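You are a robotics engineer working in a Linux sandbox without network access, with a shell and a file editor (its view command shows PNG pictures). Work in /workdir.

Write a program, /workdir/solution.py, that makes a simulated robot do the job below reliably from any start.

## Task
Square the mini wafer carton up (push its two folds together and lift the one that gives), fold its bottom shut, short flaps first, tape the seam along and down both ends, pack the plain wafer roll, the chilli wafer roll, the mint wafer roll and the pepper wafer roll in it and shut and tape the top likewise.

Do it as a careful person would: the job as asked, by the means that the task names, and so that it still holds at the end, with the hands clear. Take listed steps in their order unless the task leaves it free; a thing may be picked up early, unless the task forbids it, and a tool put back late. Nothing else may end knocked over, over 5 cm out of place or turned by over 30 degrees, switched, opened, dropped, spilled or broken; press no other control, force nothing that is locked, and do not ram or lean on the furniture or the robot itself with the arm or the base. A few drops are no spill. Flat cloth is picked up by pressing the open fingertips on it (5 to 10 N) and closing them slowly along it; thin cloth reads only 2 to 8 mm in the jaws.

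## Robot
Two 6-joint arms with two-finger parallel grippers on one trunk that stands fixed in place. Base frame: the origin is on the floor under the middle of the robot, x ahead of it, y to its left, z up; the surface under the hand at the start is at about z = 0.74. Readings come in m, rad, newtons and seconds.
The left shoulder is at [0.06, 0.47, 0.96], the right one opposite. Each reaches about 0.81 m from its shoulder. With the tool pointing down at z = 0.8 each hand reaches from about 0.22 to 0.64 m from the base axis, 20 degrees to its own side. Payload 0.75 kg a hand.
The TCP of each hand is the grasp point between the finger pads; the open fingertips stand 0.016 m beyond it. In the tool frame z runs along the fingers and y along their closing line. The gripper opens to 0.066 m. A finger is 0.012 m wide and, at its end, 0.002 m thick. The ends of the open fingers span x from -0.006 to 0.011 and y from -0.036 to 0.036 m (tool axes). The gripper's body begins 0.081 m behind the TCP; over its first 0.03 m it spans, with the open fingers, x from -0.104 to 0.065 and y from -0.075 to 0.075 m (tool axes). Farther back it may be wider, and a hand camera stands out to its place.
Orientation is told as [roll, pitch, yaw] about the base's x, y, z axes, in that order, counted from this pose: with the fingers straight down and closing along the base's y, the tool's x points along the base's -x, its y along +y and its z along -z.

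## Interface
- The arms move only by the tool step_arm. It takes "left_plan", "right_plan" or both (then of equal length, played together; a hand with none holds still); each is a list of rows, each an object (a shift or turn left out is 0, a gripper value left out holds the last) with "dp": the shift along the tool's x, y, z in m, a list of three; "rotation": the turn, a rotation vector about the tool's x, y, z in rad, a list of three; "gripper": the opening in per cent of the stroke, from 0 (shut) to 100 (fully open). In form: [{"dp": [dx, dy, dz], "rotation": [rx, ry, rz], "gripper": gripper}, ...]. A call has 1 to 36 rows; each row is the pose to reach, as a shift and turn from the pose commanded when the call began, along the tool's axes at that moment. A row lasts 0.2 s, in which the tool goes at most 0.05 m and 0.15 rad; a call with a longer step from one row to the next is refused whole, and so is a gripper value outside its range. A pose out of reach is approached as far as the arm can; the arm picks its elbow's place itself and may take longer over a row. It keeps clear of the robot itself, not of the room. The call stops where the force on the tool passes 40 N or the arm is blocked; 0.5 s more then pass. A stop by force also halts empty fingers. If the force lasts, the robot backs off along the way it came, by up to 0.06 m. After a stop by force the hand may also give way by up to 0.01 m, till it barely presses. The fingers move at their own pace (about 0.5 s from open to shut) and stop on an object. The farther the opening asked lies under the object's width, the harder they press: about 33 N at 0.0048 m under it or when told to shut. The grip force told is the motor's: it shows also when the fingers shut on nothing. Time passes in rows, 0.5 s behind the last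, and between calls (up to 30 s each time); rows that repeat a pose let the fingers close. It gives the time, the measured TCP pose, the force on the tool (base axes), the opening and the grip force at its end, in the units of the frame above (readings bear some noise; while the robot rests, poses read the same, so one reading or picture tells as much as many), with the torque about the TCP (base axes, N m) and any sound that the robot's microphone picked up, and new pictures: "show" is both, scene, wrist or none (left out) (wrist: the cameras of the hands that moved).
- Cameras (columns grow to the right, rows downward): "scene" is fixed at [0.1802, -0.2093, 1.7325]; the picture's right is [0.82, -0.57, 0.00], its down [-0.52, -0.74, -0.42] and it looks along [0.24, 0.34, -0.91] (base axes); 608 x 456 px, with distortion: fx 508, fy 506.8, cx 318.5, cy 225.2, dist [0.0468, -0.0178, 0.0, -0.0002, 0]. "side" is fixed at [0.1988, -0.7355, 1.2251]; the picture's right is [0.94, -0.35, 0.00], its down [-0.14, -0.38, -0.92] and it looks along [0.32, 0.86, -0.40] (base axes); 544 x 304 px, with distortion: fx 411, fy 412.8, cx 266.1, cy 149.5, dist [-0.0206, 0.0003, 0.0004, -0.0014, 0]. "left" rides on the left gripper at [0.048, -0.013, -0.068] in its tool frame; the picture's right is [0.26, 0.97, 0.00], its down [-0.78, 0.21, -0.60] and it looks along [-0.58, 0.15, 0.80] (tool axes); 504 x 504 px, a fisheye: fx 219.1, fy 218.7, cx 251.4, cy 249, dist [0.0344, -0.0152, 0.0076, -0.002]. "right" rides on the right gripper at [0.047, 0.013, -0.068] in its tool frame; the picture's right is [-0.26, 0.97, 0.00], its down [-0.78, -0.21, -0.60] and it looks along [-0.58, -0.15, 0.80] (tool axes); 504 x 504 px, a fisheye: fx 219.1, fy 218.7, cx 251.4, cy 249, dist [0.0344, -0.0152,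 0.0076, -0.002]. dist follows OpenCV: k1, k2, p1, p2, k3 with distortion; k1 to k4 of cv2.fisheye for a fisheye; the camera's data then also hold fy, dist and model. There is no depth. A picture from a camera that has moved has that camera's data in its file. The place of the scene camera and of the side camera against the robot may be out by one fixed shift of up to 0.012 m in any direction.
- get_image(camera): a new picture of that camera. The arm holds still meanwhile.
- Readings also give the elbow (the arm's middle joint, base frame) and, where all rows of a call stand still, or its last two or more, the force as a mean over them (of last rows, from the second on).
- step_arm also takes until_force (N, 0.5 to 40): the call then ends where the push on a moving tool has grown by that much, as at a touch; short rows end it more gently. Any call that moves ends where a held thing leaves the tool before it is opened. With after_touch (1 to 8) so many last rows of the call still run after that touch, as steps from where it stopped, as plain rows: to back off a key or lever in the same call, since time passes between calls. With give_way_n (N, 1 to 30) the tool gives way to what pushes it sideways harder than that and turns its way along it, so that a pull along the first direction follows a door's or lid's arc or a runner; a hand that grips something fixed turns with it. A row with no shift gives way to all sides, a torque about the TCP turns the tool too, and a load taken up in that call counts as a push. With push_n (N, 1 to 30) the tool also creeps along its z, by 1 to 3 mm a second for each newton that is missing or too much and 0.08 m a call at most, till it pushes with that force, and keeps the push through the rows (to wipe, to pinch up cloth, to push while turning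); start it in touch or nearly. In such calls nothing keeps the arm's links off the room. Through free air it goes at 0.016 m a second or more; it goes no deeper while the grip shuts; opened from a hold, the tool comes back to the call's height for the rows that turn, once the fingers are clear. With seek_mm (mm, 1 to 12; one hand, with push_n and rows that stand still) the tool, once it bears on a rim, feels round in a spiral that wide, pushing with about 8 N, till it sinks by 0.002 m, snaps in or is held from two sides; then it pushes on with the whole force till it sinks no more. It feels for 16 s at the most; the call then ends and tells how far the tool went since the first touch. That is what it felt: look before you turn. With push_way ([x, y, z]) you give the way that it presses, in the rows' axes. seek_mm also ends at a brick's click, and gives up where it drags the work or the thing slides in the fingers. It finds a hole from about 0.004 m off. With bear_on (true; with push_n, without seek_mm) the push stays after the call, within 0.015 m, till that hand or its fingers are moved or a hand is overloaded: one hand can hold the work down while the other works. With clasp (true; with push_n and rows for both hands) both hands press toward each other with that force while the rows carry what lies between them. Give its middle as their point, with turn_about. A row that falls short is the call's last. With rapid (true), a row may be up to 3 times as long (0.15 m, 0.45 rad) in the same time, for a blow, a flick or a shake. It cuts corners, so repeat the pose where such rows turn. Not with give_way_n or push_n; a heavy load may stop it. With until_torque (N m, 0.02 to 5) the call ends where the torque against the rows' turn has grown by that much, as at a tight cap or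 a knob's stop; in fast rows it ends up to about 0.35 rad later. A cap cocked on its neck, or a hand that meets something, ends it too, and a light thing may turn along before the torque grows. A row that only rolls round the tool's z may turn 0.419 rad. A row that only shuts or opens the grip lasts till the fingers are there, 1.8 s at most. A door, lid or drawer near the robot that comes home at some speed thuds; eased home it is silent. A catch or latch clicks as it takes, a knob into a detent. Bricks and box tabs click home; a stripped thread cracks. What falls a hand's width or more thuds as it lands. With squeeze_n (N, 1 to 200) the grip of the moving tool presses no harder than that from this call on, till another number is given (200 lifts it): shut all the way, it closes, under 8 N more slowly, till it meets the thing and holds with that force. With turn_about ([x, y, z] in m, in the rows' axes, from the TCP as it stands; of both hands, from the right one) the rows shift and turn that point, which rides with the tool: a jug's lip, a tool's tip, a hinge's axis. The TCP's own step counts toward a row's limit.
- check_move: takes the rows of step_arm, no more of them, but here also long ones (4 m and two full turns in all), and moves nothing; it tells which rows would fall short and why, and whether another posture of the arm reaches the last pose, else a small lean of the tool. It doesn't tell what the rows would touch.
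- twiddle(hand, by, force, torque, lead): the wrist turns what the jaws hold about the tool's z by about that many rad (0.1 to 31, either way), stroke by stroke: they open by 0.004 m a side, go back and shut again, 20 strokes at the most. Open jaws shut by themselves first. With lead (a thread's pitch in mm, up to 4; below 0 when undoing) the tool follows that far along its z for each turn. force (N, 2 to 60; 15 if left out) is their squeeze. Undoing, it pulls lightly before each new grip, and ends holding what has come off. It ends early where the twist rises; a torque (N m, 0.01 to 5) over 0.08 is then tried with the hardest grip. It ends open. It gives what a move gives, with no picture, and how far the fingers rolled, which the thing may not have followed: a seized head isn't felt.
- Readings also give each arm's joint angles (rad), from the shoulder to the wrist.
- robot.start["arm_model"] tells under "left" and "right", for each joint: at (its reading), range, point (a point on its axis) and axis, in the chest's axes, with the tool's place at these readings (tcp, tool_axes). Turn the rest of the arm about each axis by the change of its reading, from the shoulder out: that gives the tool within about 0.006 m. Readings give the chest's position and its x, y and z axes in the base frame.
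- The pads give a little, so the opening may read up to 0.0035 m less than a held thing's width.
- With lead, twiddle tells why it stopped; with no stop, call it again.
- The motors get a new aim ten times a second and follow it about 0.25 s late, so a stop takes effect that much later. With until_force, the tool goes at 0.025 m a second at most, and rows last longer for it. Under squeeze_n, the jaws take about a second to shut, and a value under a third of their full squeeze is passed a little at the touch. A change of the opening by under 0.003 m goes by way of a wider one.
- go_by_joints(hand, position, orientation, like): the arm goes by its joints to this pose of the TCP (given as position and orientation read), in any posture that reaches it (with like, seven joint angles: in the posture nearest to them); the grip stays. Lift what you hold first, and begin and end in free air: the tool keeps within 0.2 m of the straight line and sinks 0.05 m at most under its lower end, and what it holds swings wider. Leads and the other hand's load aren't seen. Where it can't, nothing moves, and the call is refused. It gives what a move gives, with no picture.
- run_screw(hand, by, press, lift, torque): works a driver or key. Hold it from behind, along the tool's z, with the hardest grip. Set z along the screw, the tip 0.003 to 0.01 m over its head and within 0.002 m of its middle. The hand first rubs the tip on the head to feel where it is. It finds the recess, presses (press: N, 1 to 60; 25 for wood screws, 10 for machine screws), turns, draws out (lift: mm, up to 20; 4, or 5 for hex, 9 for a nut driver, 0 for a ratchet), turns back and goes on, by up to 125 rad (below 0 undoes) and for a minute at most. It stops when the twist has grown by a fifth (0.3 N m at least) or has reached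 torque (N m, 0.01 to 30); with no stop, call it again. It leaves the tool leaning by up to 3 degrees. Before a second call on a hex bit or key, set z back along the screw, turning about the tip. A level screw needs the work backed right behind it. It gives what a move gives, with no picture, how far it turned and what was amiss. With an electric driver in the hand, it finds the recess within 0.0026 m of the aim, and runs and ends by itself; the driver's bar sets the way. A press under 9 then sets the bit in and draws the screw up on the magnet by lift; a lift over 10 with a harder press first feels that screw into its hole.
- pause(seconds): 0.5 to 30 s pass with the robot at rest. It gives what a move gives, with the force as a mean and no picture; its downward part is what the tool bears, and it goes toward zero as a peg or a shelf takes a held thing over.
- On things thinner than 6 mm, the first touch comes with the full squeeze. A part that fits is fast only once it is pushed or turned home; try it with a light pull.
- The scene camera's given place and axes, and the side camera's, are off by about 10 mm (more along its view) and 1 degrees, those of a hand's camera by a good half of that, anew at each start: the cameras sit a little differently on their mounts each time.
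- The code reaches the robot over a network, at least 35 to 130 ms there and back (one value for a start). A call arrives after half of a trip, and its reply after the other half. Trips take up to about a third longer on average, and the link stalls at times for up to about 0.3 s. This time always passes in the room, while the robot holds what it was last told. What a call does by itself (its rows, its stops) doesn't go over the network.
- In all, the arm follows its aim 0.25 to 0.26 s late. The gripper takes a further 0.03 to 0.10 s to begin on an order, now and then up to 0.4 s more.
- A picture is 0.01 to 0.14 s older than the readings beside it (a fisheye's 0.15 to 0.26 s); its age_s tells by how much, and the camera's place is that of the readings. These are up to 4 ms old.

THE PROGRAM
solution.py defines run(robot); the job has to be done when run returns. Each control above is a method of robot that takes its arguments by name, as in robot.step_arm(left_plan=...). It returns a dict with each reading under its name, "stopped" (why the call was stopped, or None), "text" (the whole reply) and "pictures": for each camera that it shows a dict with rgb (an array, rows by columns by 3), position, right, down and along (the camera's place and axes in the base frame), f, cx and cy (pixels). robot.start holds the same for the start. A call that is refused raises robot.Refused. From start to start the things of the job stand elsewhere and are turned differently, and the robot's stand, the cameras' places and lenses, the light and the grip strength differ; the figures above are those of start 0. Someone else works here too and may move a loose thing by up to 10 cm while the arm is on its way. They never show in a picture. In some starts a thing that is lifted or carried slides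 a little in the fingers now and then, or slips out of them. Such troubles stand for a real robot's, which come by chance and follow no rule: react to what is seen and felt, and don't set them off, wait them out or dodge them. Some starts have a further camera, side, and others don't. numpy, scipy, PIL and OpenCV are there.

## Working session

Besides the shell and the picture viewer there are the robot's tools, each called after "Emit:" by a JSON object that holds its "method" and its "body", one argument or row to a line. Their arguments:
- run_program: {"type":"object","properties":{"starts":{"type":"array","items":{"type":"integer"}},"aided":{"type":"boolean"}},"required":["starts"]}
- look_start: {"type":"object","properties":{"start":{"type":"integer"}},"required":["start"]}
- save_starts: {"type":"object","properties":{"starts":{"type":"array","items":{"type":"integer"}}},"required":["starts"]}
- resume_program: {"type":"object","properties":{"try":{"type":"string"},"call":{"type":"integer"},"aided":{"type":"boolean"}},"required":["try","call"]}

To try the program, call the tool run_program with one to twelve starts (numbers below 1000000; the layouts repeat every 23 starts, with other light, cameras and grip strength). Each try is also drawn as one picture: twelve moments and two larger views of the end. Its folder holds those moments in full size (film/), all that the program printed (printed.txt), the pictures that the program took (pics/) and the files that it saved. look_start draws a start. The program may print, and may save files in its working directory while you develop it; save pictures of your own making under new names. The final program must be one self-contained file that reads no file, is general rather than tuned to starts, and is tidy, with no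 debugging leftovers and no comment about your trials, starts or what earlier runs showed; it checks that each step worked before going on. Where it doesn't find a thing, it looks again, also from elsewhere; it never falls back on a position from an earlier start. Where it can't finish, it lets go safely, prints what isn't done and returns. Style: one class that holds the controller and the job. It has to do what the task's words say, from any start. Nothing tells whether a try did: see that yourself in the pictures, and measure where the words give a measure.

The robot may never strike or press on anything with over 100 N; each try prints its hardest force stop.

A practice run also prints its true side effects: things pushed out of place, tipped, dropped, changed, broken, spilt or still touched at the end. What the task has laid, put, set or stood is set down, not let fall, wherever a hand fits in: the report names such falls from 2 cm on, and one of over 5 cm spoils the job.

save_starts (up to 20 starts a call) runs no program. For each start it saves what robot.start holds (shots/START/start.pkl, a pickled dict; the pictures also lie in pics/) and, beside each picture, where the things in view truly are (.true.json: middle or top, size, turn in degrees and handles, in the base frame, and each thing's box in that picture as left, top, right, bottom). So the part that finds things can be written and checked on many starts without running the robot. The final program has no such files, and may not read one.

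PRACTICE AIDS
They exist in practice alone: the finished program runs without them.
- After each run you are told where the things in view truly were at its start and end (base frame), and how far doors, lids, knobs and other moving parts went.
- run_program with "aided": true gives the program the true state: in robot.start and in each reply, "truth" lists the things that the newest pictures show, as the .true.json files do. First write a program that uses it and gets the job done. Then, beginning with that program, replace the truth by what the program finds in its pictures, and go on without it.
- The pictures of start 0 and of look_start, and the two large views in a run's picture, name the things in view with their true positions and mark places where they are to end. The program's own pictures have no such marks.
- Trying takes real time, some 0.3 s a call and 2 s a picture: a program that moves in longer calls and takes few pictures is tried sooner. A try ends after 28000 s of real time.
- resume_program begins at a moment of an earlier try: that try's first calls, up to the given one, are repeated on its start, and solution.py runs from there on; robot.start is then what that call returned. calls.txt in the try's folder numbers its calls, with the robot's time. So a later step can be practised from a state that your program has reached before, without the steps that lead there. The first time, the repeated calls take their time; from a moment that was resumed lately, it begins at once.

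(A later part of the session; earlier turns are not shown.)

```bash
cd /workdir; wc -l src/*.py; cat src/0_head.py src/1_motion.py
```

```text
  196 src/0_head.py
  225 src/1_motion.py
  194 src/2_vision.py
  276 src/3_find.py
  180 src/4_square.py
  111 src/5_shut.py
  258 src/6_tape.py
  115 src/7_pack.py
  114 src/8_job.py
 1669 total
"""Square up the mini wafer carton, shut and tape its bottom, pack four rolls, shut and tape its top.

Lengths are in metres, forces in newtons, joint angles in radians and all other angles in degrees.
A pose is (position, axes); a row of a motion is (position, axes, jaw gap or None).
"""
import contextlib
import math

import cv2
import numpy as np
from scipy import sparse
from scipy.spatial.transform import Rotation

X, Y, Z = np.eye(3)
HANDS = ('left', 'right')
SIDE = {'left': 1, 'right': -1}
TABLE = 0.74

# The arms; the left one mirrors the right one.
SHOULDER = np.array([0.06, -0.47, 0.96])
MIRROR = np.diag([1.0, -1.0, 1.0])
TOOL_DOWN = np.diag([-1.0, 1.0, -1.0])
UPPER_ARM, FOREARM, HAND, ELBOW_BEND = 0.3059, 0.3, 0.1997, 0.1974
JOINT_LOW = np.array([-3.054, -1.815, 0.035, -3.054, -1.832, -3.054])
JOINT_HIGH = np.array([3.054, 1.221, 3.106, 3.054, 2.199, 3.054])
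JOINT_STIFFNESS = np.array([150.0, 230.0, 220.0, 55.0, 75.0, 10.0])
STROKE, TIP = 0.066, 0.016
FINGER = np.array([(x, y, 0.019) for x in (-0.006, 0.004) for y in (-0.002, 0.005)]
                  + [(x, y, -0.06) for x in (-0.028, 0.028) for y in (-0.001, 0.034)])
HAND_HULL = np.array(
    [(0, y, TIP) for y in (-0.035, 0, 0.035)] + [(x, y, -0.035) for x in (-0.012, 0.012) for y in (-0.048, 0.048)]
    + [(x, y, z) for x in (-0.028, 0.028) for y in (-0.075, -0.03, 0.03, 0.075) for z in (-0.081, -0.111)]
    + [(x, y, z) for x in (-0.104, -0.065) for y in (-0.022, 0.022) for z in (-0.096, -0.13)]
    + [(0.065, y, -0.066) for y in (-0.025, 0.025)]
    + [(x, y, -0.2) for x in (-0.035, 0.035) for y in (-0.035, 0.035)])
CALIBRATION_POSTURES = np.array([
    (-0.07, 0.44, 1.82, 1.02, 1.16, -1.89), (1.33, -0.23, 2.15, -0.96, 0.85, -2.74),
    (1.52, 0.97, 0.56, -0.65, 1.82, -0.33), (1.36, -0.01, 2.26, -1.29, 0.82, 0.33),
    (0.84, 1.03, 0.50, 0.61, 1.59, 1.85), (-0.01, 0.05, 2.11, 1.01, 1.28, 2.09),
    (0.85, 0.20, 1.45, 0.30, 1.15, 0.60)])

# The carton: inner length and width, flap length, the card's thickness, and the hinges' heights over its middle.
LENGTH, WIDTH, FLAP, CARD = 0.24, 0.145, 0.073, 0.0036
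LONG_HINGE, SHORT_HINGE = 0.041, 0.037
END = LENGTH / 2 + CARD
RIM, FLAT = 0.002, 10
FLAPS = ('near', 'far', 'left', 'right')
CLOSING_SITE, PACKING_SITE = (0.366, -0.05), (0.366, 0.015)
TAPING_SITE, TURNING_SITE = (0.383, -0.094, 144), (0.385, -0.04, 90)
ASIDE_SITES = (0.37, 0.04, 150), (0.39, 0.04, 90), (0.42, -0.06, 90)
ROLLS, ROLL_RADIUS = ('plain', 'chilli', 'mint', 'pepper'), 0.025

# Colours: the range of hue, and the saturations at which a pixel begins to count and counts in full.
COLOURS = {'card': (24, 100, 0.12, 0.26), 'red': (-30, 24, 0.14, 0.3), 'label': (26, 48, 0.45, 0.6),
           'plain': (50, 95, 0.55, 0.8), 'chilli': (-15, 24, 0.5, 0.9),
           'mint': (110, 175, 0.25, 0.55), 'pepper': (190, 260, 0.22, 0.45)}


def sin(angle):
    return math.sin(math.radians(angle))


def cos(angle):
    return math.cos(math.radians(angle))


def unit(vector):
    return np.asarray(vector, float) / np.linalg.norm(vector)


def heading(angle):
    return np.array([cos(angle), sin(angle), 0.0])


def rotation(vector):
    return Rotation.from_rotvec(vector).as_matrix()


def rotation_vector(matrix):
    return Rotation.from_matrix(matrix).as_rotvec()


def turn(axis, angle):
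    return rotation(unit(axis) * math.radians(angle))


def about_y(radians):
    c, s = math.cos(radians), math.sin(radians)
    return np.array([[c, 0, s], [0, 1, 0], [-s, 0, c]])


def about_z(radians):
    c, s = math.cos(radians), math.sin(radians)
    return np.array([[c, -s, 0], [s, c, 0], [0, 0, 1]])


def frame(along, x):
    """Tool axes with the fingers pointing `along` and the tool's x as near to `x` as can be."""
    along = unit(along)
    x = unit(x - along * (x @ along))
    return np.column_stack([x, np.cross(along, x), along])


def tip_at(point, axes, gap=None):
    return point - axes[:, 2] * TIP, axes, gap


def between(start, end, count):
    """`count` evenly spaced poses after `start`, the last one at `end`."""
    swing = rotation_vector(end[1] @ start[1].T)
    return [(start[0] + (end[0] - start[0]) * k / count, rotation(swing * k / count) @ start[1])
            for k in range(1, count + 1)]


def distance(a, b):
    """The shift (m) and the turn (rad) between two poses."""
    return np.linalg.norm(a[0] - b[0]), np.linalg.norm(rotation_vector(a[1] @ b[1].T))


def forward(hand, q):
    elbow = SHOULDER + about_z(q[0]) @ about_y(q[1] + ELBOW_BEND)[:, 2] * UPPER_ARM
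    forearm = about_z(q[0]) @ about_y(q[1] + q[2])
    axes = forearm @ about_z(q[3]) @ about_y(q[4]) @ about_z(q[5])
    position = elbow + forearm[:, 2] * FOREARM + axes[:, 2] * HAND
    return (MIRROR @ position, MIRROR @ axes @ MIRROR) if hand == 'left' else (position, axes)


def inverse(hand, pose, near=None):
    """The joint angles for a pose (those nearest to `near`, if given), or None beyond the arm's length."""
    position, axes = (MIRROR @ pose[0], MIRROR @ pose[1] @ MIRROR) if hand == 'left' else pose[:2]
    wrist = position - axes[:, 2] * HAND - SHOULDER
    bend = (wrist @ wrist - UPPER_ARM ** 2 - FOREARM ** 2) / (2 * UPPER_ARM * FOREARM)
    if abs(bend) > 1:
        return None
    elbow, waist = math.acos(bend), math.atan2(wrist[1], wrist[0])
    shoulder = (math.atan2(math.hypot(wrist[0], wrist[1]), wrist[2])
                - math.atan2(FOREARM * math.sin(elbow), UPPER_ARM + FOREARM * bend))
    rest = (about_z(waist) @ about_y(shoulder + elbow)).T @ axes
    q = np.array([waist, shoulder - ELBOW_BEND, elbow + ELBOW_BEND, math.atan2(rest[1, 2], rest[0, 2]),
                  math.acos(np.clip(rest[2, 2], -1, 1)), math.atan2(rest[2, 1], -rest[2, 0])])
    if near is None:
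        return q
    options = np.array([q, q * [1, 1, 1, 1, -1, 1] + [0, 0, 0, math.pi, 0, math.pi]])
    options = near + (options - near + math.pi) % math.tau - math.pi
    return options[np.abs(options - near).sum(axis=1).argmin()]


def jacobian(hand, q):
    position, axes = forward(hand, q)
    columns = []
    for nudge in np.eye(6) * 1e-5:
        moved, turned = forward(hand, q + nudge)
        spin = turned @ axes.T
        columns.append([*(moved - position), spin[2, 1], spin[0, 2], spin[1, 0]])
    return np.array(columns).T / 1e-5


def joint_lag(q, way):
    """How far the soft joints come to rest behind their command, having last moved `way` (-1 to 1)."""
    lever = UPPER_ARM * math.sin(q[1] + ELBOW_BEND) + 0.6 * FOREARM * math.sin(q[1] + q[2]) + 0.01
    rising = np.array([3.2, 1.2 - 14 * lever, 3.4, 3.0, 3.5, 3.3])
    falling = np.array([-2.9, -15 - 82 * lever, -13.6, -3.0, -3.7, -3.3])
    return (rising + falling + way * (rising - falling)) / 2000


def ramp(values, low, high):
    return np.clip((values - low) / (high - low), 0, 1)


def slab(centre, *half_edges):
    """The corners of a block."""
    corners = np.array([centre], float)
    for edge in half_edges:
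        corners = np.vstack([corners + edge, corners - edge])
    return corners


def disc(centre, first, second, half_height):
    """Points round both rims of a cylinder."""
    angles = np.linspace(0, math.tau, 24, endpoint=False)[:, None]
    rim = centre + np.cos(angles) * first + np.sin(angles) * second
    return np.vstack([rim + half_height, rim - half_height])


# The tape gun in its own frame: handle, roll, hub and the tape's run to the roller.
GUN_PARTS = [(slab((X + Y) * 0.001, X * 0.065, Y * 0.0105, Z * 0.015), 'red'),
             (disc(np.array([0.125, 0.0275, 0]), X * 0.054, Y * 0.054, Z * 0.025), 'card'),
             (disc(np.array([0.125, 0.0275, 0.025]), X * 0.0355, Y * 0.0355, Z * 0.001), 'red'),
             (slab(np.array([0.198, 0.003, 0]), np.array([0.024, -0.046, 0]), Z * 0.025), 'card')]
# Seen from its other side, it also shows the hub's back and a grey plate.
GUN_BACK = [(GUN_PARTS[2][0] * [1, 1, -1], 'red'),
            (np.array([(x, y, -0.028) for x, y in ((0.049, 0.039), (0.154, 0.039), (0.234, -0.027), (0.229, -0.038),
                                                   (0.049, -0.016))]), None)]
ROLLER, ROLLER_RADIUS, GUN_GRASP, GUN_WEIGHT = np.array([0.23, -0.03, 0]), 0.015, 0.04, 3.4


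class CartonJob:
    """The arms' controller, the vision and the job. A step that fails raises RuntimeError."""

    def __init__(self, robot):
        self.robot = robot
        self.reply = robot.start
        self.offset = {hand: np.zeros(6) for hand in HANDS}
        self.sent, self.aim, self.joints, self.way, self.push, self.anchored = {}, {}, {}, {}, {}, {}
        self.told_mount = {}
        for hand in HANDS:
            self.take_over(hand)
            position, axes = self.read_pose(hand)
            place, view = self.told_camera(robot.start['pictures'][hand])
            self.told_mount[hand] = axes.T @ (place - position), axes.T @ view
        self.mount = dict(self.told_mount)
        self.white = {}
        self.load = {hand: np.zeros((0, 3)) for hand in HANDS}
        self.sounds = ''
        self.leaflet_foot = 0.62
        self.box, self.outcomes = None, []
        self.put_down = {}
        self.gun = self.gun_place = self.held = None
        self.gun_taken = self.strip_laid = False
        self.rolls, self.packed = {}, {}
        self.long_flaps_set = False
        self.taped = set()
        self.squarings = self.strips = 0

    # ------------------------------------------------------------------ moving the arms

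    def read_pose(self, hand):
        axes = Rotation.from_euler('xyz', self.reply[hand + '_orientation']).as_matrix() @ TOOL_DOWN
        return np.array(self.reply[hand + '_position']), axes

    def read_joints(self, hand):
        return np.delete(np.array(self.reply[hand + '_joint angles']), 2)

    def pose(self, hand):
        """Where the tool truly is."""
        return forward(hand, self.read_joints(hand) + self.offset[hand])

    def tip(self, hand):
        position, axes = self.pose(hand)
        return position + axes[:, 2] * TIP

    def gap(self, hand):
        return self.reply[hand + '_finger_gap']

    def holding(self, hand):
        return len(self.load[hand]) > 0

    def take_over(self, hand):
        """Go on from where the arm stands; its command is unknown until it next goes by its joints."""
        self.sent[hand], self.aim[hand] = self.read_pose(hand), self.pose(hand)
        self.joints[hand] = self.read_joints(hand)
        self.way[hand], self.push[hand], self.anchored[hand] = np.zeros(6), np.zeros(3), False

    def solve(self, hand, pose, near=None, margin=0.0):
        """The joint readings that truly put the tool at a pose, or None if it is out of reach."""
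        q = inverse(hand, pose, None if near is None else near + self.offset[hand])
        if q is None:
            return None
        q = q - self.offset[hand]
        return q if min((q - JOINT_LOW).min(), (JOINT_HIGH - q).min()) >= margin else None

    @staticmethod
    def wrist(hand, row):
        """The way from the shoulder to the wrist."""
        return row[0] - row[1][:, 2] * HAND - SHOULDER * [1, -SIDE[hand], 1]

    def leeway(self, hand, rows):
        """How far the joints keep from their limits through some rows; minus infinity where the arm can't follow."""
        postures = [self.solve(hand, row) for row in rows]
        if any(q is None for q in postures) or np.abs(np.diff(postures, axis=0)).max() > 1.5:
            return -np.inf
        return min((postures - JOINT_LOW).min(), (JOINT_HIGH - postures).min(), np.abs(postures)[:, 4].min())

    def call(self, control, **arguments):
        try:
            self.reply = getattr(self.robot, control)(**arguments)
        except self.robot.Refused as refusal:
            raise RuntimeError(f'the robot refused a move ({refusal})') from refusal
        self.sounds += ' '.join(line for line in self.reply['text'].split('\n') if 'heard' in line)

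    def commands(self, hand, track, push, rise):
        """For each row: the command that makes up for the joints' lag and adds the push, and the arm's state."""
        q, way, rows = self.joints[hand], self.way[hand], []
        for k, row in enumerate(track):
            goal = self.solve(hand, row, q)
            if goal is None or np.abs(goal - q).max() > 0.8:
                raise RuntimeError(f'the {hand} arm does not reach {np.round(row[0], 3)}')
            way, q = np.clip(way + (goal - q) / 0.002, -1, 1), goal
            force = self.push[hand] + (push - self.push[hand]) * min(1, (k + 1) / rise)
            give = jacobian(hand, q)[:3].T @ force / JOINT_STIFFNESS if force.any() else 0
            rows.append((forward(hand, q + joint_lag(q, way) + give), row[:2], q, way, row[2]))
        return rows

    def play(self, tracks, push=None, rise=None, hold=1, **options):
        """Run one list of rows for each hand. `push` (a force for each hand) builds up over `rise` rows and stays."""
        count = max(map(len, tracks.values()))
        push = {hand: np.array((push or {}).get(hand, self.push[hand]), float) for hand in tracks}
        plans = {hand: self.commands(hand, track + track[-1:] * (count + hold - len(track)), push[hand], rise or count)
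                 for hand, track in tracks.items()}
        rows, last = [], dict(self.sent)
        for k in range(count + hold):
            spans = np.array([distance(last[hand], plan[k][0]) for hand, plan in plans.items()])
            pieces = max(1, math.ceil((spans / (0.049, 0.147)).max()))
            lines = {hand: between(last[hand], plan[k][0], pieces) for hand, plan in plans.items()}
            rows += [{hand: (lines[hand][j], *plans[hand][k][1:]) for hand in plans} for j in range(pieces)]
            last = {hand: plan[k][0] for hand, plan in plans.items()}
        self.push.update(push)
        for first in range(0, len(rows), 36):
            chunk, arguments = rows[first:first + 36], dict(options)
            for hand in plans:
                position, axes = self.sent[hand]
                arguments[hand + '_plan'] = [
                    {'dp': (axes.T @ (command[0] - position)).tolist(),
                     'rotation': rotation_vector(axes.T @ command[1]).tolist(),
                     **({} if gap is None else {'gripper': float(np.clip(100 * gap / STROKE, 0, 100))})}
                    for command, *_, gap in (row[hand] for row in chunk)]
            self.call('step_arm', **arguments)
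            for hand in plans:
                self.sent[hand], self.aim[hand], self.joints[hand], self.way[hand] = chunk[-1][hand][:4]
            if self.reply['stopped']:
                for hand in HANDS:
                    self.take_over(hand)
                raise RuntimeError(self.reply['stopped'])

    def move(self, goals, speed=0.025, spin=0.1, rows=1, **options):
        """Straight lines through one row, or a list of rows, for each hand; `speed` and `spin` are per row."""
        goals = {hand: goal if isinstance(goal, list) else [goal] for hand, goal in goals.items()}
        tracks, last = {hand: [] for hand in goals}, dict(self.aim)
        for k in range(max(map(len, goals.values()))):
            leg = {hand: goal[min(k, len(goal) - 1)] for hand, goal in goals.items()}
            spans = np.array([distance(last[hand], row) for hand, row in leg.items()])
            count = max(rows, math.ceil((spans / (speed, spin)).max() - 1e-6))
            for hand, row in leg.items():
                tracks[hand] += [(*pose, row[2]) for pose in between(last[hand], row, count)]
            last = leg
        self.play(tracks, **options)

    def shift(self, shifts, **options):
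        self.move({hand: (self.aim[hand][0] + by, self.aim[hand][1], None) for hand, by in shifts.items()}, **options)

    def sweep(self, row_at, keys, rows, hands=HANDS, **options):
        """Follow `row_at(hand, *key)` while the key glides through `keys`, in `rows` rows from each to the next."""
        keys = np.array(keys, float)
        steps = [a + (b - a) * k / rows for a, b in zip(keys, keys[1:]) for k in range(1, rows + 1)]
        self.play({hand: [row_at(hand, *key) for key in [keys[0]] + steps] for hand in hands}, **options)

    def grip(self, hand, gap, **options):
        self.play({hand: [(*self.aim[hand], gap)]}, hold=3, **options)

    def let_go(self, hand, gap):
        self.load[hand] = np.zeros((0, 3))
        self.grip(hand, gap, squeeze_n=200)

    def press(self, push, rows=4):
        self.play({hand: [(*self.aim[hand], None)] * rows for hand in push}, push=push, hold=2)

    def release(self, shifts, **options):
        self.shift(shifts, push=dict.fromkeys(shifts, np.zeros(3)), rise=1, **options)

    def clearance(self, hand, pose):
        """How far a hand and its load keep from the table's things, the deck, the leaflet and the other hand."""
        points = pose[0] + np.vstack([HAND_HULL, self.load[hand]]) @ pose[1].T
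        x, _, z = points.T
        other = self.aim['left' if hand == 'right' else 'right']
        room = [z - 0.8, np.maximum(x - 0.165, z - 0.835), (self.leaflet_foot - x) * sin(60) + (z - TABLE) * cos(60),
                np.linalg.norm(points - other[0] + other[1][:, 2] * 0.08, axis=1) - 0.11]
        return np.array([part.min() for part in room] + [self.apart(self.box, points) if self.box else 1])

    def route(self, hand, goal):
        """Joint postures that lead to the goal's through free air."""
        start = self.joints[hand]

        def room(q):
            return self.clearance(hand, forward(hand, q + self.offset[hand]))

        def free(a, b):
            needed = np.minimum(0.025, np.minimum(room(a), room(b)) - 0.003)
            shares = np.linspace(0, 1, 3 + int(np.abs(b - a).max() / 0.05))[1:-1]
            return all((room(a + (b - a) * share) >= needed).all() for share in shares)

        def raised(q, height):
            position, axes = forward(hand, q + self.offset[hand])
            lifted = self.solve(hand, (position + Z * height, axes), q, 0.02)
            return q - [0, 2 * height, 0, 0, 0, 0] if lifted is None else lifted

        rest = self.solve(hand, self.rest_pose(hand))
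        detours = [[]] + [[raised(start, a), raised(goal, b)][(a == 0):2 - (b == 0)] for a, b in (
            (0, 0.05), (0.05, 0), (0.05, 0.05), (0, 0.11), (0.11, 0), (0.11, 0.11), (0.18, 0.18))]
        detours += [[rest], [raised(start, 0.08), rest, raised(goal, 0.08)], [raised(start, 0.2), rest, raised(goal, 0.2)]]
        for detour in detours:
            stops = [start, *detour, goal]
            if all(free(a, b) for a, b in zip(stops, stops[1:])):
                return stops
        raise RuntimeError(f'the {hand} arm finds no free way')

    def travel(self, goals, hold=1):
        """Go through free air to a row for each hand."""
        tracks = {}
        for hand, row in goals.items():
            goal = self.solve(hand, row)
            if goal is None:
                raise RuntimeError(f'the {hand} arm does not reach {np.round(row[0], 3)}')
            stops, tracks[hand] = self.route(hand, goal), []
            for a, b in zip(stops, stops[1:]):
                shift, swing = distance(forward(hand, a), forward(hand, b))
                count = math.ceil(max(shift / 0.04, swing / 0.13, np.abs(b - a).max() / 0.17, 1))
                tracks[hand] += [(*forward(hand, a + (b - a) * k / count + self.offset[hand]), row[2])
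                                 for k in range(1, count + 1)]
        self.play(tracks, push={hand: self.push[hand] * self.holding(hand) for hand in goals}, hold=hold)
        for hand in goals:
            if not self.anchored[hand]:
                q = self.joints[hand]
                position, axes = self.sent[hand] = forward(hand, q + joint_lag(q, self.way[hand]))
                self.call('go_by_joints', hand=hand, position=position.tolist(), like=np.insert(q, 2, 0).tolist(),
                          orientation=Rotation.from_matrix(axes @ TOOL_DOWN).as_euler('xyz').tolist())
                self.anchored[hand] = not self.reply['stopped']

    @staticmethod
    def rest_pose(hand, gap=None):
        return np.array([0.3, SIDE[hand] * 0.42, 1.05]), TOOL_DOWN, gap
```

```bash
cd /workdir; cat src/6_tape.py
```

```text
    # ------------------------------------------------------------------ taping

    def lift_row(self, gun, angle, up=0.0, gap=None):
        """The hand over the gun's handle, `angle` along the arc on which the gun's nose stays on the table.
        It is turned against the handle as far as the wrist's range asks."""
        origin, axes = self.gun_frame(gun)

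        def pose(yaw, angle):
            arc = (heading(yaw) * (1 - cos(angle)) + Z * sin(angle)) * 0.2
            return origin + axes[:, 0] * GUN_GRASP + arc + Z * (up - 0.003), frame(-Z, heading(yaw))

        yaw = next((yaw for yaw in gun['yaw'] - np.arange(30)
                    if self.leeway('right', [pose(yaw, 0), pose(yaw, 50)]) > 0.04), gun['yaw'])
        return *pose(yaw, angle), gap

    def find_gun(self):
        """Look for the gun. Where someone else has moved it, that is its place from now on."""
        origin, axes = self.gun_frame(self.gun)
        self.gun = self.search('right', 'tape gun', self.fit_gun, origin + axes[:, 0] * 0.05)
        if not self.gun_taken and self.gun_astray(0.025):
            self.gun_place = self.gun

    def gun_astray(self, limit):
        return np.abs(self.lying_gun(self.gun)[0][0] - self.lying_gun(self.gun_place)[0][0]).max() > limit

    def grasp_gun(self, row, squeeze):
        """Shut the right hand on the handle at a row, having seen from above that the gun still lies there."""
        position, axes, _ = row
        self.travel({'right': (position + Z * 0.12, axes, STROKE)})
        seen, fitting = self.fit([self.snap('right')], self.lying_gun, self.gun, {'x': 0.02, 'y': 0.02, 'yaw': 5})
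        moved = distance(self.gun_frame(seen), self.gun_frame(self.gun))[0]
        self.note('gun', moved, fitting)
        if fitting < 0.7 or moved > 0.01:
            raise RuntimeError('the gun has moved')
        self.move({'right': (position + Z * 0.06, axes, None)})
        self.move({'right': row}, speed=0.01, hold=2, until_force=14)
        self.grip('right', 0, squeeze_n=squeeze)
        if not 0.016 < self.gap('right') < 0.03:
            self.let_go('right', STROKE)
            raise RuntimeError('the handle is not between the fingers')
        self.gun_taken = True

    def lay_gun(self, rows):
        """Lay the held gun in its place along some rows."""
        self.travel({'right': (rows[0][0] + Z * 0.07, *rows[0][1:])})
        self.move({'right': rows}, speed=0.012, push={'right': 0 * Z}, hold=2)
        self.let_go('right', 0.05)
        self.gun, self.gun_taken = self.gun_place, False
        self.shift({'right': Z * 0.14})

    def tail_row(self, gun, way, lean=0, angle=0, up=0.0):
        """The hand round the gun's tail, `angle` along the arc on which the gun's nose stays on the table.
        It faces one `way` or the other, and its fingers `lean` toward the nose."""
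        (origin, axes), ahead = self.gun_frame(gun), heading(gun['yaw'])
        return (origin - axes[:, 0] * 0.038 + (ahead * (1 - cos(angle)) + Z * sin(angle)) * 0.28 + Z * up,
                frame(ahead * sin(lean) - Z * cos(lean), ahead * way), None)

    def tail_rows(self, way, lean):
        """Rows that draw the gun up by its tail until it hangs, and rows that lay it in its place the right side up."""
        start, upright = self.tail_row(self.gun, way, lean), self.tail_row(self.gun, way, up=0.32)
        out = self.wrist('right', upright) * [1, 1, 0]
        hanging = upright[0] + unit(out) * np.clip(np.linalg.norm(out), 0.27, 0.44) - out, upright[1]
        return ([start] + [(*pose, None) for pose in between(start, hanging, 8)],
                [self.tail_row(self.gun_place, -way if self.gun['roll'] else way, min(32, angle * 0.55), angle, 0.012)
                 for angle in range(80, -1, -10)])

    def make_way(self):
        """Find the dropped gun, and slide the carton aside if the gun lies by it or does not show."""
        try:
            self.find_gun()
        except RuntimeError:
            self.bring_to(ASIDE_SITES[0])
        else:
            handle = self.lying_gun(self.gun)[0][0]
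            if self.apart(self.box, handle) > 0.11:
                return
            self.bring_to(max(ASIDE_SITES, key=lambda site: self.apart(
                {**self.box, **dict(zip(('x', 'y', 'yaw'), site))}, handle)))
        self.find_gun()

    def recover_gun(self):
        """Take a dropped gun up by its tail, let it hang, and lay it in its place again."""
        def merit(option):
            up, down = self.tail_rows(*option)
            room = min(self.clearance('right', row)[[1, 2, 4]].min() for row in up)
            return min(room, 0.02) + 0.1 * min(self.leeway('right', up), self.leeway('right', down), 0.1) \
                - 0.0001 * abs(option[1])

        self.make_way()
        if not self.gun['roll'] and not self.gun_astray(0.03):
            self.gun_taken = False
            return
        up, down = self.tail_rows(*max(((way, lean) for way in (1, -1) for lean in (0, 15, -15, 30, -30, 45, -45)), key=merit))
        self.grasp_gun(up[0], 12)
        self.load['right'] = slab(Z * 0.15, X * 0.05, Y * 0.06, Z * 0.13)
        self.put_down['right'] = 'lay_gun', down
        self.move({'right': up}, speed=0.012, push={'right': Z * GUN_WEIGHT}, hold=4)
        self.check('hanging')
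        self.grip('right', 0, squeeze_n=200)
        self.lay_gun(down)

    def hold_gun(self, held):
        origin, axes = self.gun_frame(held)
        self.held = held
        self.load['right'] = np.vstack([part[::3] for part, _ in self.gun_parts(held)] + [origin + axes @ ROLLER])

    def see_held_gun(self):
        """Measure how the gun sits in the right hand's fingers."""
        if not 0.016 < self.gap('right') < 0.03:
            raise RuntimeError('the gun is not in the hand')
        shot = self.snap('right')
        position, axes = forward('right', shot['q'] + self.offset['right'])

        def parts(gun):
            return [(position + part @ axes.T, colour) for part, colour in self.gun_parts(gun)[1:]]

        held, fitting = self.fit([shot], parts, self.held, {
            'x': 0.01, 'z': 0.01, 'pitch': 8, 'y': 0.002, 'yaw': 1, 'roll': 1})
        self.hold_gun(held)
        self.note('held', fitting, *self.load['right'][-1], self.held['pitch'], self.held['yaw'], self.held['roll'])
        if fitting < 0.7 or self.held['pitch'] > -42:
            raise RuntimeError('the gun does not sit well in the hand')

    def take_gun(self):
        """Grasp the handle and lift it, so that the gun swings in the fingers until its tail meets the hand."""
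        self.find_gun()
        self.put_down['right'] = 'lay_gun', [self.lift_row(self.gun_place, angle) for angle in range(50, -1, -10)]
        self.grasp_gun(self.lift_row(self.gun, 0), 18)
        self.hold_gun(dict(x=-GUN_GRASP * cos(51), y=0, z=-GUN_GRASP * sin(51), yaw=0, pitch=-51, roll=180))
        self.move({'right': [self.lift_row(self.gun, angle) for angle in range(10, 51, 10)]}, speed=0.015,
                  push={'right': Z * GUN_WEIGHT})
        self.grip('right', 0, squeeze_n=200)
        self.move({'right': self.lift_row(self.gun, 50, 0.08)}, hold=2)
        self.see_held_gun()

    def top(self):
        return self.box_frame(self.box)[0] + Z * (LONG_HINGE + CARD / 2)

    def roller_row(self, along, up, lean, twist=0, skew=0):
        """The row that has the gun's roller `along` the seam and `up` over the top, with the handle leaning ahead.
        `twist` turns the wrist on, to make up for the give of the wrist and the fingers."""
        ahead, way = heading(self.box['yaw']), heading(self.box['yaw'] + skew)
        nose, roll = -Z * cos(lean) - way * sin(lean), Z * sin(lean) - way * cos(lean)
        origin, held = self.gun_frame(self.held)
        axes = np.column_stack([nose, roll, np.cross(nose, roll)]) @ held.T
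        return (self.top() + ahead * along + Z * up - axes @ (origin + held @ ROLLER),
                axes @ about_z(math.radians(twist)), None)

    def roll_tape(self, keys, push=0, speed=0.008):
        """Take the roller through some (along, up, lean, twist). Gives how many rips of tape were heard."""
        before = self.sounds.count('rip')
        self.move({'right': [self.roller_row(*key) for key in keys]}, speed, 0.05, push={'right': Z * GUN_WEIGHT + push},
                  rise=3)
        return self.sounds.count('rip') - before

    def hold_seam(self):
        """Press both long flaps shut with the left hand, a fingertip on each."""
        ahead = heading(self.box['yaw'])

        def row(hand, angle, up):
            return tip_at(self.top() + ahead * 0.04 + Z * (0.055 * cos(angle) + up),
                          frame(-ahead * sin(35) - Z * cos(35), -Z), WIDTH - 0.002 - 0.11 * sin(angle))

        self.approach_box(lambda hand: row(hand, 50, 0.06), ['left'])
        self.sweep(row, [(50, 0.06), (50, 0.008)], 4, ['left'])
        self.sweep(row, [(50, 0.008), (60, 0.005), (72, 0.003), (90, 0.002)], 2, ['left'], push={'left': -Z * 12})
        self.press({'left': -Z * 14})
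        self.feel_shut('left')

    def hold_edge(self):
        """Hold the carton down at its far edge, out of the gun's way."""
        ahead, far = heading(self.box['yaw']), heading(self.box['yaw'] - 90)
        axes, spot = frame(-heading(80) * sin(50) - Z * cos(50), Z), self.top() + far * 0.058
        self.release({'left': Z * 0.05 + ahead * 0.02})
        self.move({'left': (self.aim['left'][0] + Y * 0.08 + Z * 0.03, self.aim['left'][1], 0)})
        self.move({'left': [tip_at(spot + Z * 0.05 + (far + ahead) * 0.03, axes), tip_at(spot + Z * 0.02, axes)]})
        self.move({'left': tip_at(spot + Z * 0.004, axes)}, speed=0.004, push={'left': -Z * 14})

    def tape_seam(self):
        """Draw one strip up the right end, along the seam and down the left end, and cut it."""
        ahead, wall, rips = heading(self.box['yaw']), END + ROLLER_RADIUS, []
        self.travel({'right': self.roller_row(-wall - 0.05, 0.06, -5)})
        self.hold_seam()
        self.expect(dict.fromkeys(FLAPS, 90), {})
        self.check('held')
        self.see_held_gun()
        self.roll_tape([(-wall - 0.03, 0.03, -15), (-wall - 0.015, -0.025, -18)], speed=0.015)
        for twist in (0, 6, 9, 12, 15, 18):
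            rips = [self.roll_tape([(twist / 5000 - wall, -0.025, -18, twist)], ahead * 5, 0.004)]
            if rips[0]:
                break
        else:
            raise RuntimeError('the tape does not take on the first end')
        self.check('first')
        rips += [self.roll_tape([(twist / 5000 - wall, up, -18, twist + 1) for up in (-0.045, -0.005)], ahead * 5, 0.004)]
        self.check('up')
        rips += [self.roll_tape([(-wall - 0.012, 0.03, -8), (0.008 - END, 0.028, 8)], speed=0.006)]
        self.see_held_gun()
        rips += [self.roll_tape([(0.008 - END, ROLLER_RADIUS, 8)], -Z * 6, 0.004)]
        rips += [self.roll_tape([(-0.015, ROLLER_RADIUS, 3)], -Z * 6)]
        self.check('half')
        self.hold_edge()
        rips += [self.roll_tape([(0.03, ROLLER_RADIUS, 11), (END - 0.003, ROLLER_RADIUS, 14)], -Z * 6)]
        self.check('top')
        rips += [self.roll_tape([(END + 0.005, 0.027, 20), (wall + 0.008, 0.02, 55, 0, 4), (wall + 0.012, -0.01, 64, 0, 5)])]
        for depth in (0.007, 0.012, 0.017, 0.022, 0.027):
            rips += [self.roll_tape([(wall - depth, -0.01, 64, 2 - 300 * depth, 5)], -ahead * 5, 0.004)]
            if rips[-1]:
                break
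        self.check('last')
        rips += [self.roll_tape([(wall - depth - 0.004, up, lean, 1 - 300 * depth, 5)
                                 for up, lean in ((-0.017, 64), (-0.036, 64), (-0.047, 62))], -ahead * 5, 0.004)]
        self.strips += 1
        self.strip_laid = rips[-1] > 0 or self.strips > 2
        self.check('down')
        before = self.sounds.count('snap')
        self.roll_tape([(wall + 0.01, -0.046, 57), (wall + 0.05, -0.03, 45)])
        for key in ((wall + 0.07, -0.02, 38), (wall + 0.08, -0.005, 33), (wall + 0.09, 0.02, 30), (wall + 0.09, 0.05, 25)):
            self.roll_tape([key])
            if self.sounds.count('snap') > before:
                break
        self.note('rips', twist, depth, rips, sum(rips), 'snap', self.sounds.count('snap') - before, key)
        self.roll_tape([(wall + 0.06, 0.07, 20)], speed=0.02)
        self.release({'left': Y * 0.05 + Z * 0.08})
        self.travel({'left': self.rest_pose('left', STROKE)})
        self.roll_tape([(0.05, 0.08, 10), (-wall, 0.07, 0)], speed=0.03)

    def tape_ends(self, height):
        """A spot in the middle of each end wall: its place, the way the tape runs there and the hands that see it."""
        middle = np.array([self.box['x'], self.box['y'], height])
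        return [(middle + heading(self.box['yaw']) * SIDE[hand] * END, Z, [hand]) for hand in HANDS]

    def tape_run(self):
        """Spots all along the seam and down both ends; rather than go on adding strips, shorter ends will do."""
        along, top = heading(self.box['yaw']), self.top()
        return ([(top + along * run, along, HANDS) for run in np.linspace(-0.108, 0.108, 9)]
                + self.tape_ends(top[2] - 0.014) + self.tape_ends(top[2] - (0.03 if self.strips > 2 else 0.048)))

    def find_tape(self, *runs):
        """The number of the first run of spots that shows tape at every spot, or None."""
        across = heading(self.box['yaw'] - 90)

        def shows(shot, spot, way):
            points = self.grid(spot - across * 0.056 - way * 0.004, across * 0.002, way * 0.002, 57, 5)
            tints = np.diff(np.log(self.sample(shot, points) + 8.0), axis=-1)
            middle, *sides = (np.median(tints[:, first:first + 11], axis=(0, 1)) for first in (23, 0, 46))
            return np.linalg.norm(sides - middle, axis=1).min() > 0.05

        for lean, bearing in ((60, -15), (50, 10), (66, -35)):
            shots = self.look(HANDS, self.box_frame(self.box)[0], 0.32, lean, bearing)
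            runs = [[(spot, way, hands) for spot, way, hands in run
                     if not any(shows(shot, spot, way) for shot in shots if shot['hand'] in hands)] for run in runs]
            self.note('bare', [[np.round((spot - self.top()) * 1000).tolist() for spot, *_ in run] for run in runs])
            if [] in runs:
                return runs.index([])
        return None
```

```bash
cd /workdir; cat src/7_pack.py src/8_job.py
```

```text
    # ------------------------------------------------------------------ packing

    @staticmethod
    def roll_row(middle, along, tilt, up=0.0, gap=None):
        """The left hand round a roll. It leans back along the roll, and by `tilt` round it."""
        upright = turn(along, tilt) @ Z
        return middle + along * 0.022 + upright * 0.008 + Z * up, frame(along * sin(20) - upright * cos(20), -along), gap

    def roll_grasp(self, name):
        """The way along a roll and the tilt that leave the hand within reach and clearest of all else."""
        middle, yaw = self.rolls[name]

        def merit(option):
            rows = [self.roll_row(middle, heading(option[0]), option[1], up) for up in (0, 0.1, 0.18)]
            leeway = self.leeway('left', rows)
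            room = min(self.clearance('left', rows[0])[[1, 2, -1]].min(),
                       self.room(rows[0][0] + HAND_HULL @ rows[0][1].T, but=name))
            return min(room, 0.012) + 0.02 * min(leeway, 0.45) - 0.0001 * abs(option[1]) + 0.001 * sin(option[0])

        best = max(((yaw + back, tilt) for back in (0, 180) for tilt in (0, -12, 12, -24, 24)), key=merit)
        if merit(best) == -np.inf:
            raise RuntimeError(f'the {name} roll is out of reach')
        return heading(best[0]), best[1]

    def take_roll(self, name):
        for _ in range(4):
            middle, grasp = self.rolls[name][0], self.roll_grasp(name)
            self.travel({'left': self.roll_row(middle, *grasp, 0.1, STROKE)})
            self.find_roll(name, middle, [self.snap('left')])
            middle, yaw = self.rolls[name]
            along, tilt = heading(yaw) * np.sign(heading(yaw) @ grasp[0]), grasp[1]
            self.note('roll', *middle[:2], yaw, *along[:2], tilt)
            if (np.array(distance(self.aim['left'], self.roll_row(middle, along, tilt, 0.1))) < (0.012, 0.15)).all():
                break
        else:
            raise RuntimeError(f'the {name} roll does not stay in its place')
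        self.move({'left': [self.roll_row(middle, along, tilt, up) for up in (0.05, 0)]}, 0.01, hold=2, until_force=12)
        self.grip('left', 0, squeeze_n=12)
        if not 0.04 < self.gap('left') < 0.056:
            self.let_go('left', STROKE)
            raise RuntimeError(f'the {name} roll is not in the hand')
        position, axes = self.aim['left']
        self.load['left'] = (slab(middle, along * 0.052, np.cross(along, Z) * ROLL_RADIUS, Z * ROLL_RADIUS) - position) @ axes
        self.put_down['left'] = 'return_roll', (position, axes)
        self.shift({'left': Z * 0.18})

    def return_roll(self, pose):
        """Set the held roll down where it was taken."""
        self.travel({'left': (pose[0] + Z * 0.15, pose[1], None)})
        self.move({'left': (*pose, None)}, speed=0.012, hold=2)
        self.let_go('left', STROKE)
        self.shift({'left': Z * 0.15})

    def berth_row(self, hand, spot, up, gap=None):
        """The hand round a roll that lies across the carton, `spot` along it. It tilts so as to clear the end flaps."""
        centre, axes = self.box_frame(self.box)
        across = heading(self.box['yaw'] - 90)
        middle = centre * [1, 1, 0] + axes[:, 0] * spot + across * 0.005 + Z * (TABLE + 2 * CARD + ROLL_RADIUS)
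        return self.roll_row(middle, across, 16 * np.sign(spot) * ramp(abs(spot), 0.03, 0.06), up, gap)

    def berth(self):
        """The spot along the carton that is farthest from the packed rolls, and how far it is from them."""
        spots = np.linspace(0.06, -0.06, 61)
        room = [min((abs(spot - other) for other in self.packed.values()), default=1) for spot in spots]
        return spots[np.argmax(room)], max(room)

    def make_room(self):
        """Put the shut fingers between two packed rolls and open them, so that the rolls go to the carton's ends."""
        spots = sorted(self.packed.values())
        entry, end = min((((low + high) / 2, ROLL_RADIUS * (2 * k + 2 - len(spots)))
                          for k, (low, high) in enumerate(zip(spots, spots[1:]))), key=lambda way: abs(way[0] - way[1]))
        entry = np.clip(entry, -0.06, 0.06)
        self.note('room', entry, end)
        self.sweep(self.berth_row, [(0, 0.17, 0), (entry * 0.6, 0.14, 0), (entry, 0.05, 0)], 4, ['left'])
        self.sweep(self.berth_row, [(entry, 0.05, 0), (entry, 0.002, 0), (end, 0.002, 0.02), (end, 0.002, STROKE)], 7,
                   ['left'], hold=3)
        self.sweep(self.berth_row, [(end, 0.002, 0.05), (end, 0.06, 0.05), (0, 0.17, STROKE)], 4, ['left'])

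    def lay_roll(self):
        """Set the held roll down across the carton, and let go only where it has got to the floor."""
        spot = self.berth()[0]
        self.note('berth', *self.berth())
        self.approach_box(lambda hand: self.berth_row(hand, spot * 0.6, 0.17), ['left'])
        self.sweep(self.berth_row, [(spot * 0.6, 0.17), (spot, 0.05), (spot, -0.002)], 8, ['left'], hold=2)
        landed = self.pose('left')[0][2] - self.aim['left'][0][2] < 0.014
        if landed:
            self.let_go('left', 0.058)
        self.shift({'left': Z * 0.045 - heading(self.box['yaw']) * spot * 0.2 * landed}, speed=0.008)
        self.move({'left': [self.berth_row('left', spot * 0.5, 0.11), self.berth_row('left', 0, 0.17)]}, speed=0.015)
        if not landed:
            raise RuntimeError('the roll does not get down to the floor')

    def see_packed(self):
        """Look down into the carton, and note where along it each roll lies."""
        self.travel({'left': self.berth_row('left', 0, 0.17, STROKE)}, hold=3)
        shots, (centre, axes) = [self.snap('left')], self.box_frame(self.box)
        self.packed = {}
        for name in ROLLS:
            found = self.fit_roll(shots, name, centre, 0.14)
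            if found and (np.abs((found[0] - centre) @ axes[:, :2]) < (LENGTH / 2, WIDTH / 2)).all():
                self.packed[name] = float((found[0] - centre) @ axes[:, 0])
        self.note('packed', *self.packed.values())
        return self.packed

    def pack(self, name):
        self.centre_box()
        for _ in range(2):
            if self.berth()[1] < 0.056:
                self.approach_box(lambda hand: self.berth_row(hand, 0, 0.17, STROKE), ['left'])
                self.make_room()
                self.see_packed()
        self.take_roll(name)
        self.lay_roll()
        self.find_box(['right'])

    # ------------------------------------------------------------------ the job

    def retreat(self):
        """Stop pressing, draw the hands back into free air, and put back what they hold."""
        for hand in HANDS:
            if self.holding(hand) and self.gap(hand) < 0.012:
                self.let_go(hand, 0)
            position, axes = self.aim[hand]
            for shift in (Z * 0.02 - axes[:, 2] * 0.02 * (not self.holding(hand)), Z * max(0.01, 0.95 - position[2])):
                with contextlib.suppress(RuntimeError):
                    self.release({hand: shift})
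        for hand in HANDS:
            if self.holding(hand):
                self.set_down(hand)
            self.travel({hand: self.rest_pose(hand, STROKE)})

    def set_down(self, hand):
        method, way = self.put_down[hand]
        getattr(self, method)(way)

    def achieve(self, task, step, done, tries):
        """Repeat a step until its result is seen; after trouble, draw back and look at the carton again."""
        trouble = None
        for attempt in range(tries + 1):
            try:
                if trouble:
                    self.retreat()
                    if self.box:
                        self.find_box()
                trouble = None
                if done():
                    self.mark(task)
                    return True
                if attempt < tries:
                    step()
            except RuntimeError as error:
                trouble = error
                print(f'Trouble while trying to {task}: {trouble}.')
        self.mark(task)
        return False

    def erect(self):
        """The next step from a flat carton to one that stands square."""
        if self.box['shear'] > 77:
            self.stand_up()
        elif self.box['shear'] > FLAT or self.placed_well():
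            self.square_up()
        else:
            self.slide_flat()

    def stands_at(self, x, y, yaw):
        return math.hypot(self.box['x'] - x, self.box['y'] - y) < 0.015 and abs(self.box['yaw'] - yaw) < 4

    def bring_to(self, site):
        for _ in range(4):
            if self.stands_at(*site):
                return
            self.turn_box(*site)
        raise RuntimeError('the carton does not go where it is turned to')

    def centre_box(self):
        """Bring a carton that has strayed back to where both hands can work on it."""
        if abs(self.box['x'] - 0.366) > 0.035 or abs(self.box['y'] + 0.02) > 0.07 or abs(self.box['yaw'] - 90) > 12:
            self.bring_to((*CLOSING_SITE, 90))

    def tape(self, face):
        """Lay a strip of tape, unless one still waits to be looked at, and look at it."""
        if self.gun_taken:
            self.recover_gun()
        if not self.strip_laid:
            if not self.long_flaps_set:
                self.shut_flaps()
            self.bring_to(TAPING_SITE)
            self.take_gun()
            self.tape_seam()
            self.set_down('right')
            self.find_box()
        if self.strip_laid:
            self.bring_to(TURNING_SITE)
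            if self.find_tape(self.tape_run()) is not None:
                self.taped.add(face)
                self.strips = 0
            self.strip_laid = False

    def stages(self):
        """For each stage of the job: its name, its step, the test of its result and how often it may be tried."""
        def closing(face):
            return [(f'fold the short {face} flaps', self.crease_short_flaps,
                     lambda: min(self.box['left'], self.box['right']) > 40, 3),
                    (f'fold the long {face} flaps', self.shut_flaps, lambda: self.long_flaps_set, 5),
                    (f'tape the {face}', lambda: self.tape(face), lambda: face in self.taped, 8)]

        def packing(name):
            return f'pack the {name} roll', lambda: self.pack(name), lambda: name in self.see_packed(), 6

        return [('find the things', lambda: self.survey(self.calibrate()), lambda: len(self.rolls) == len(ROLLS), 3),
                ('square the carton up', self.erect, lambda: self.box['roll'] == 90, 10),
                *closing('bottom'),
                ('turn the carton over', self.turn_over, self.turned_over, 3),
                *map(packing, ROLLS),
                *closing('top')]

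    def work(self):
        stages = self.stages()
        while stages and self.achieve(*stages[0]):
            stages.pop(0)
        with contextlib.suppress(RuntimeError):
            self.retreat()
        print('Not done: ' + ', '.join(task for task, *_ in stages) + '.' if stages else 'The carton is packed and taped.')


def run(robot):
    CartonJob(robot).work()
```

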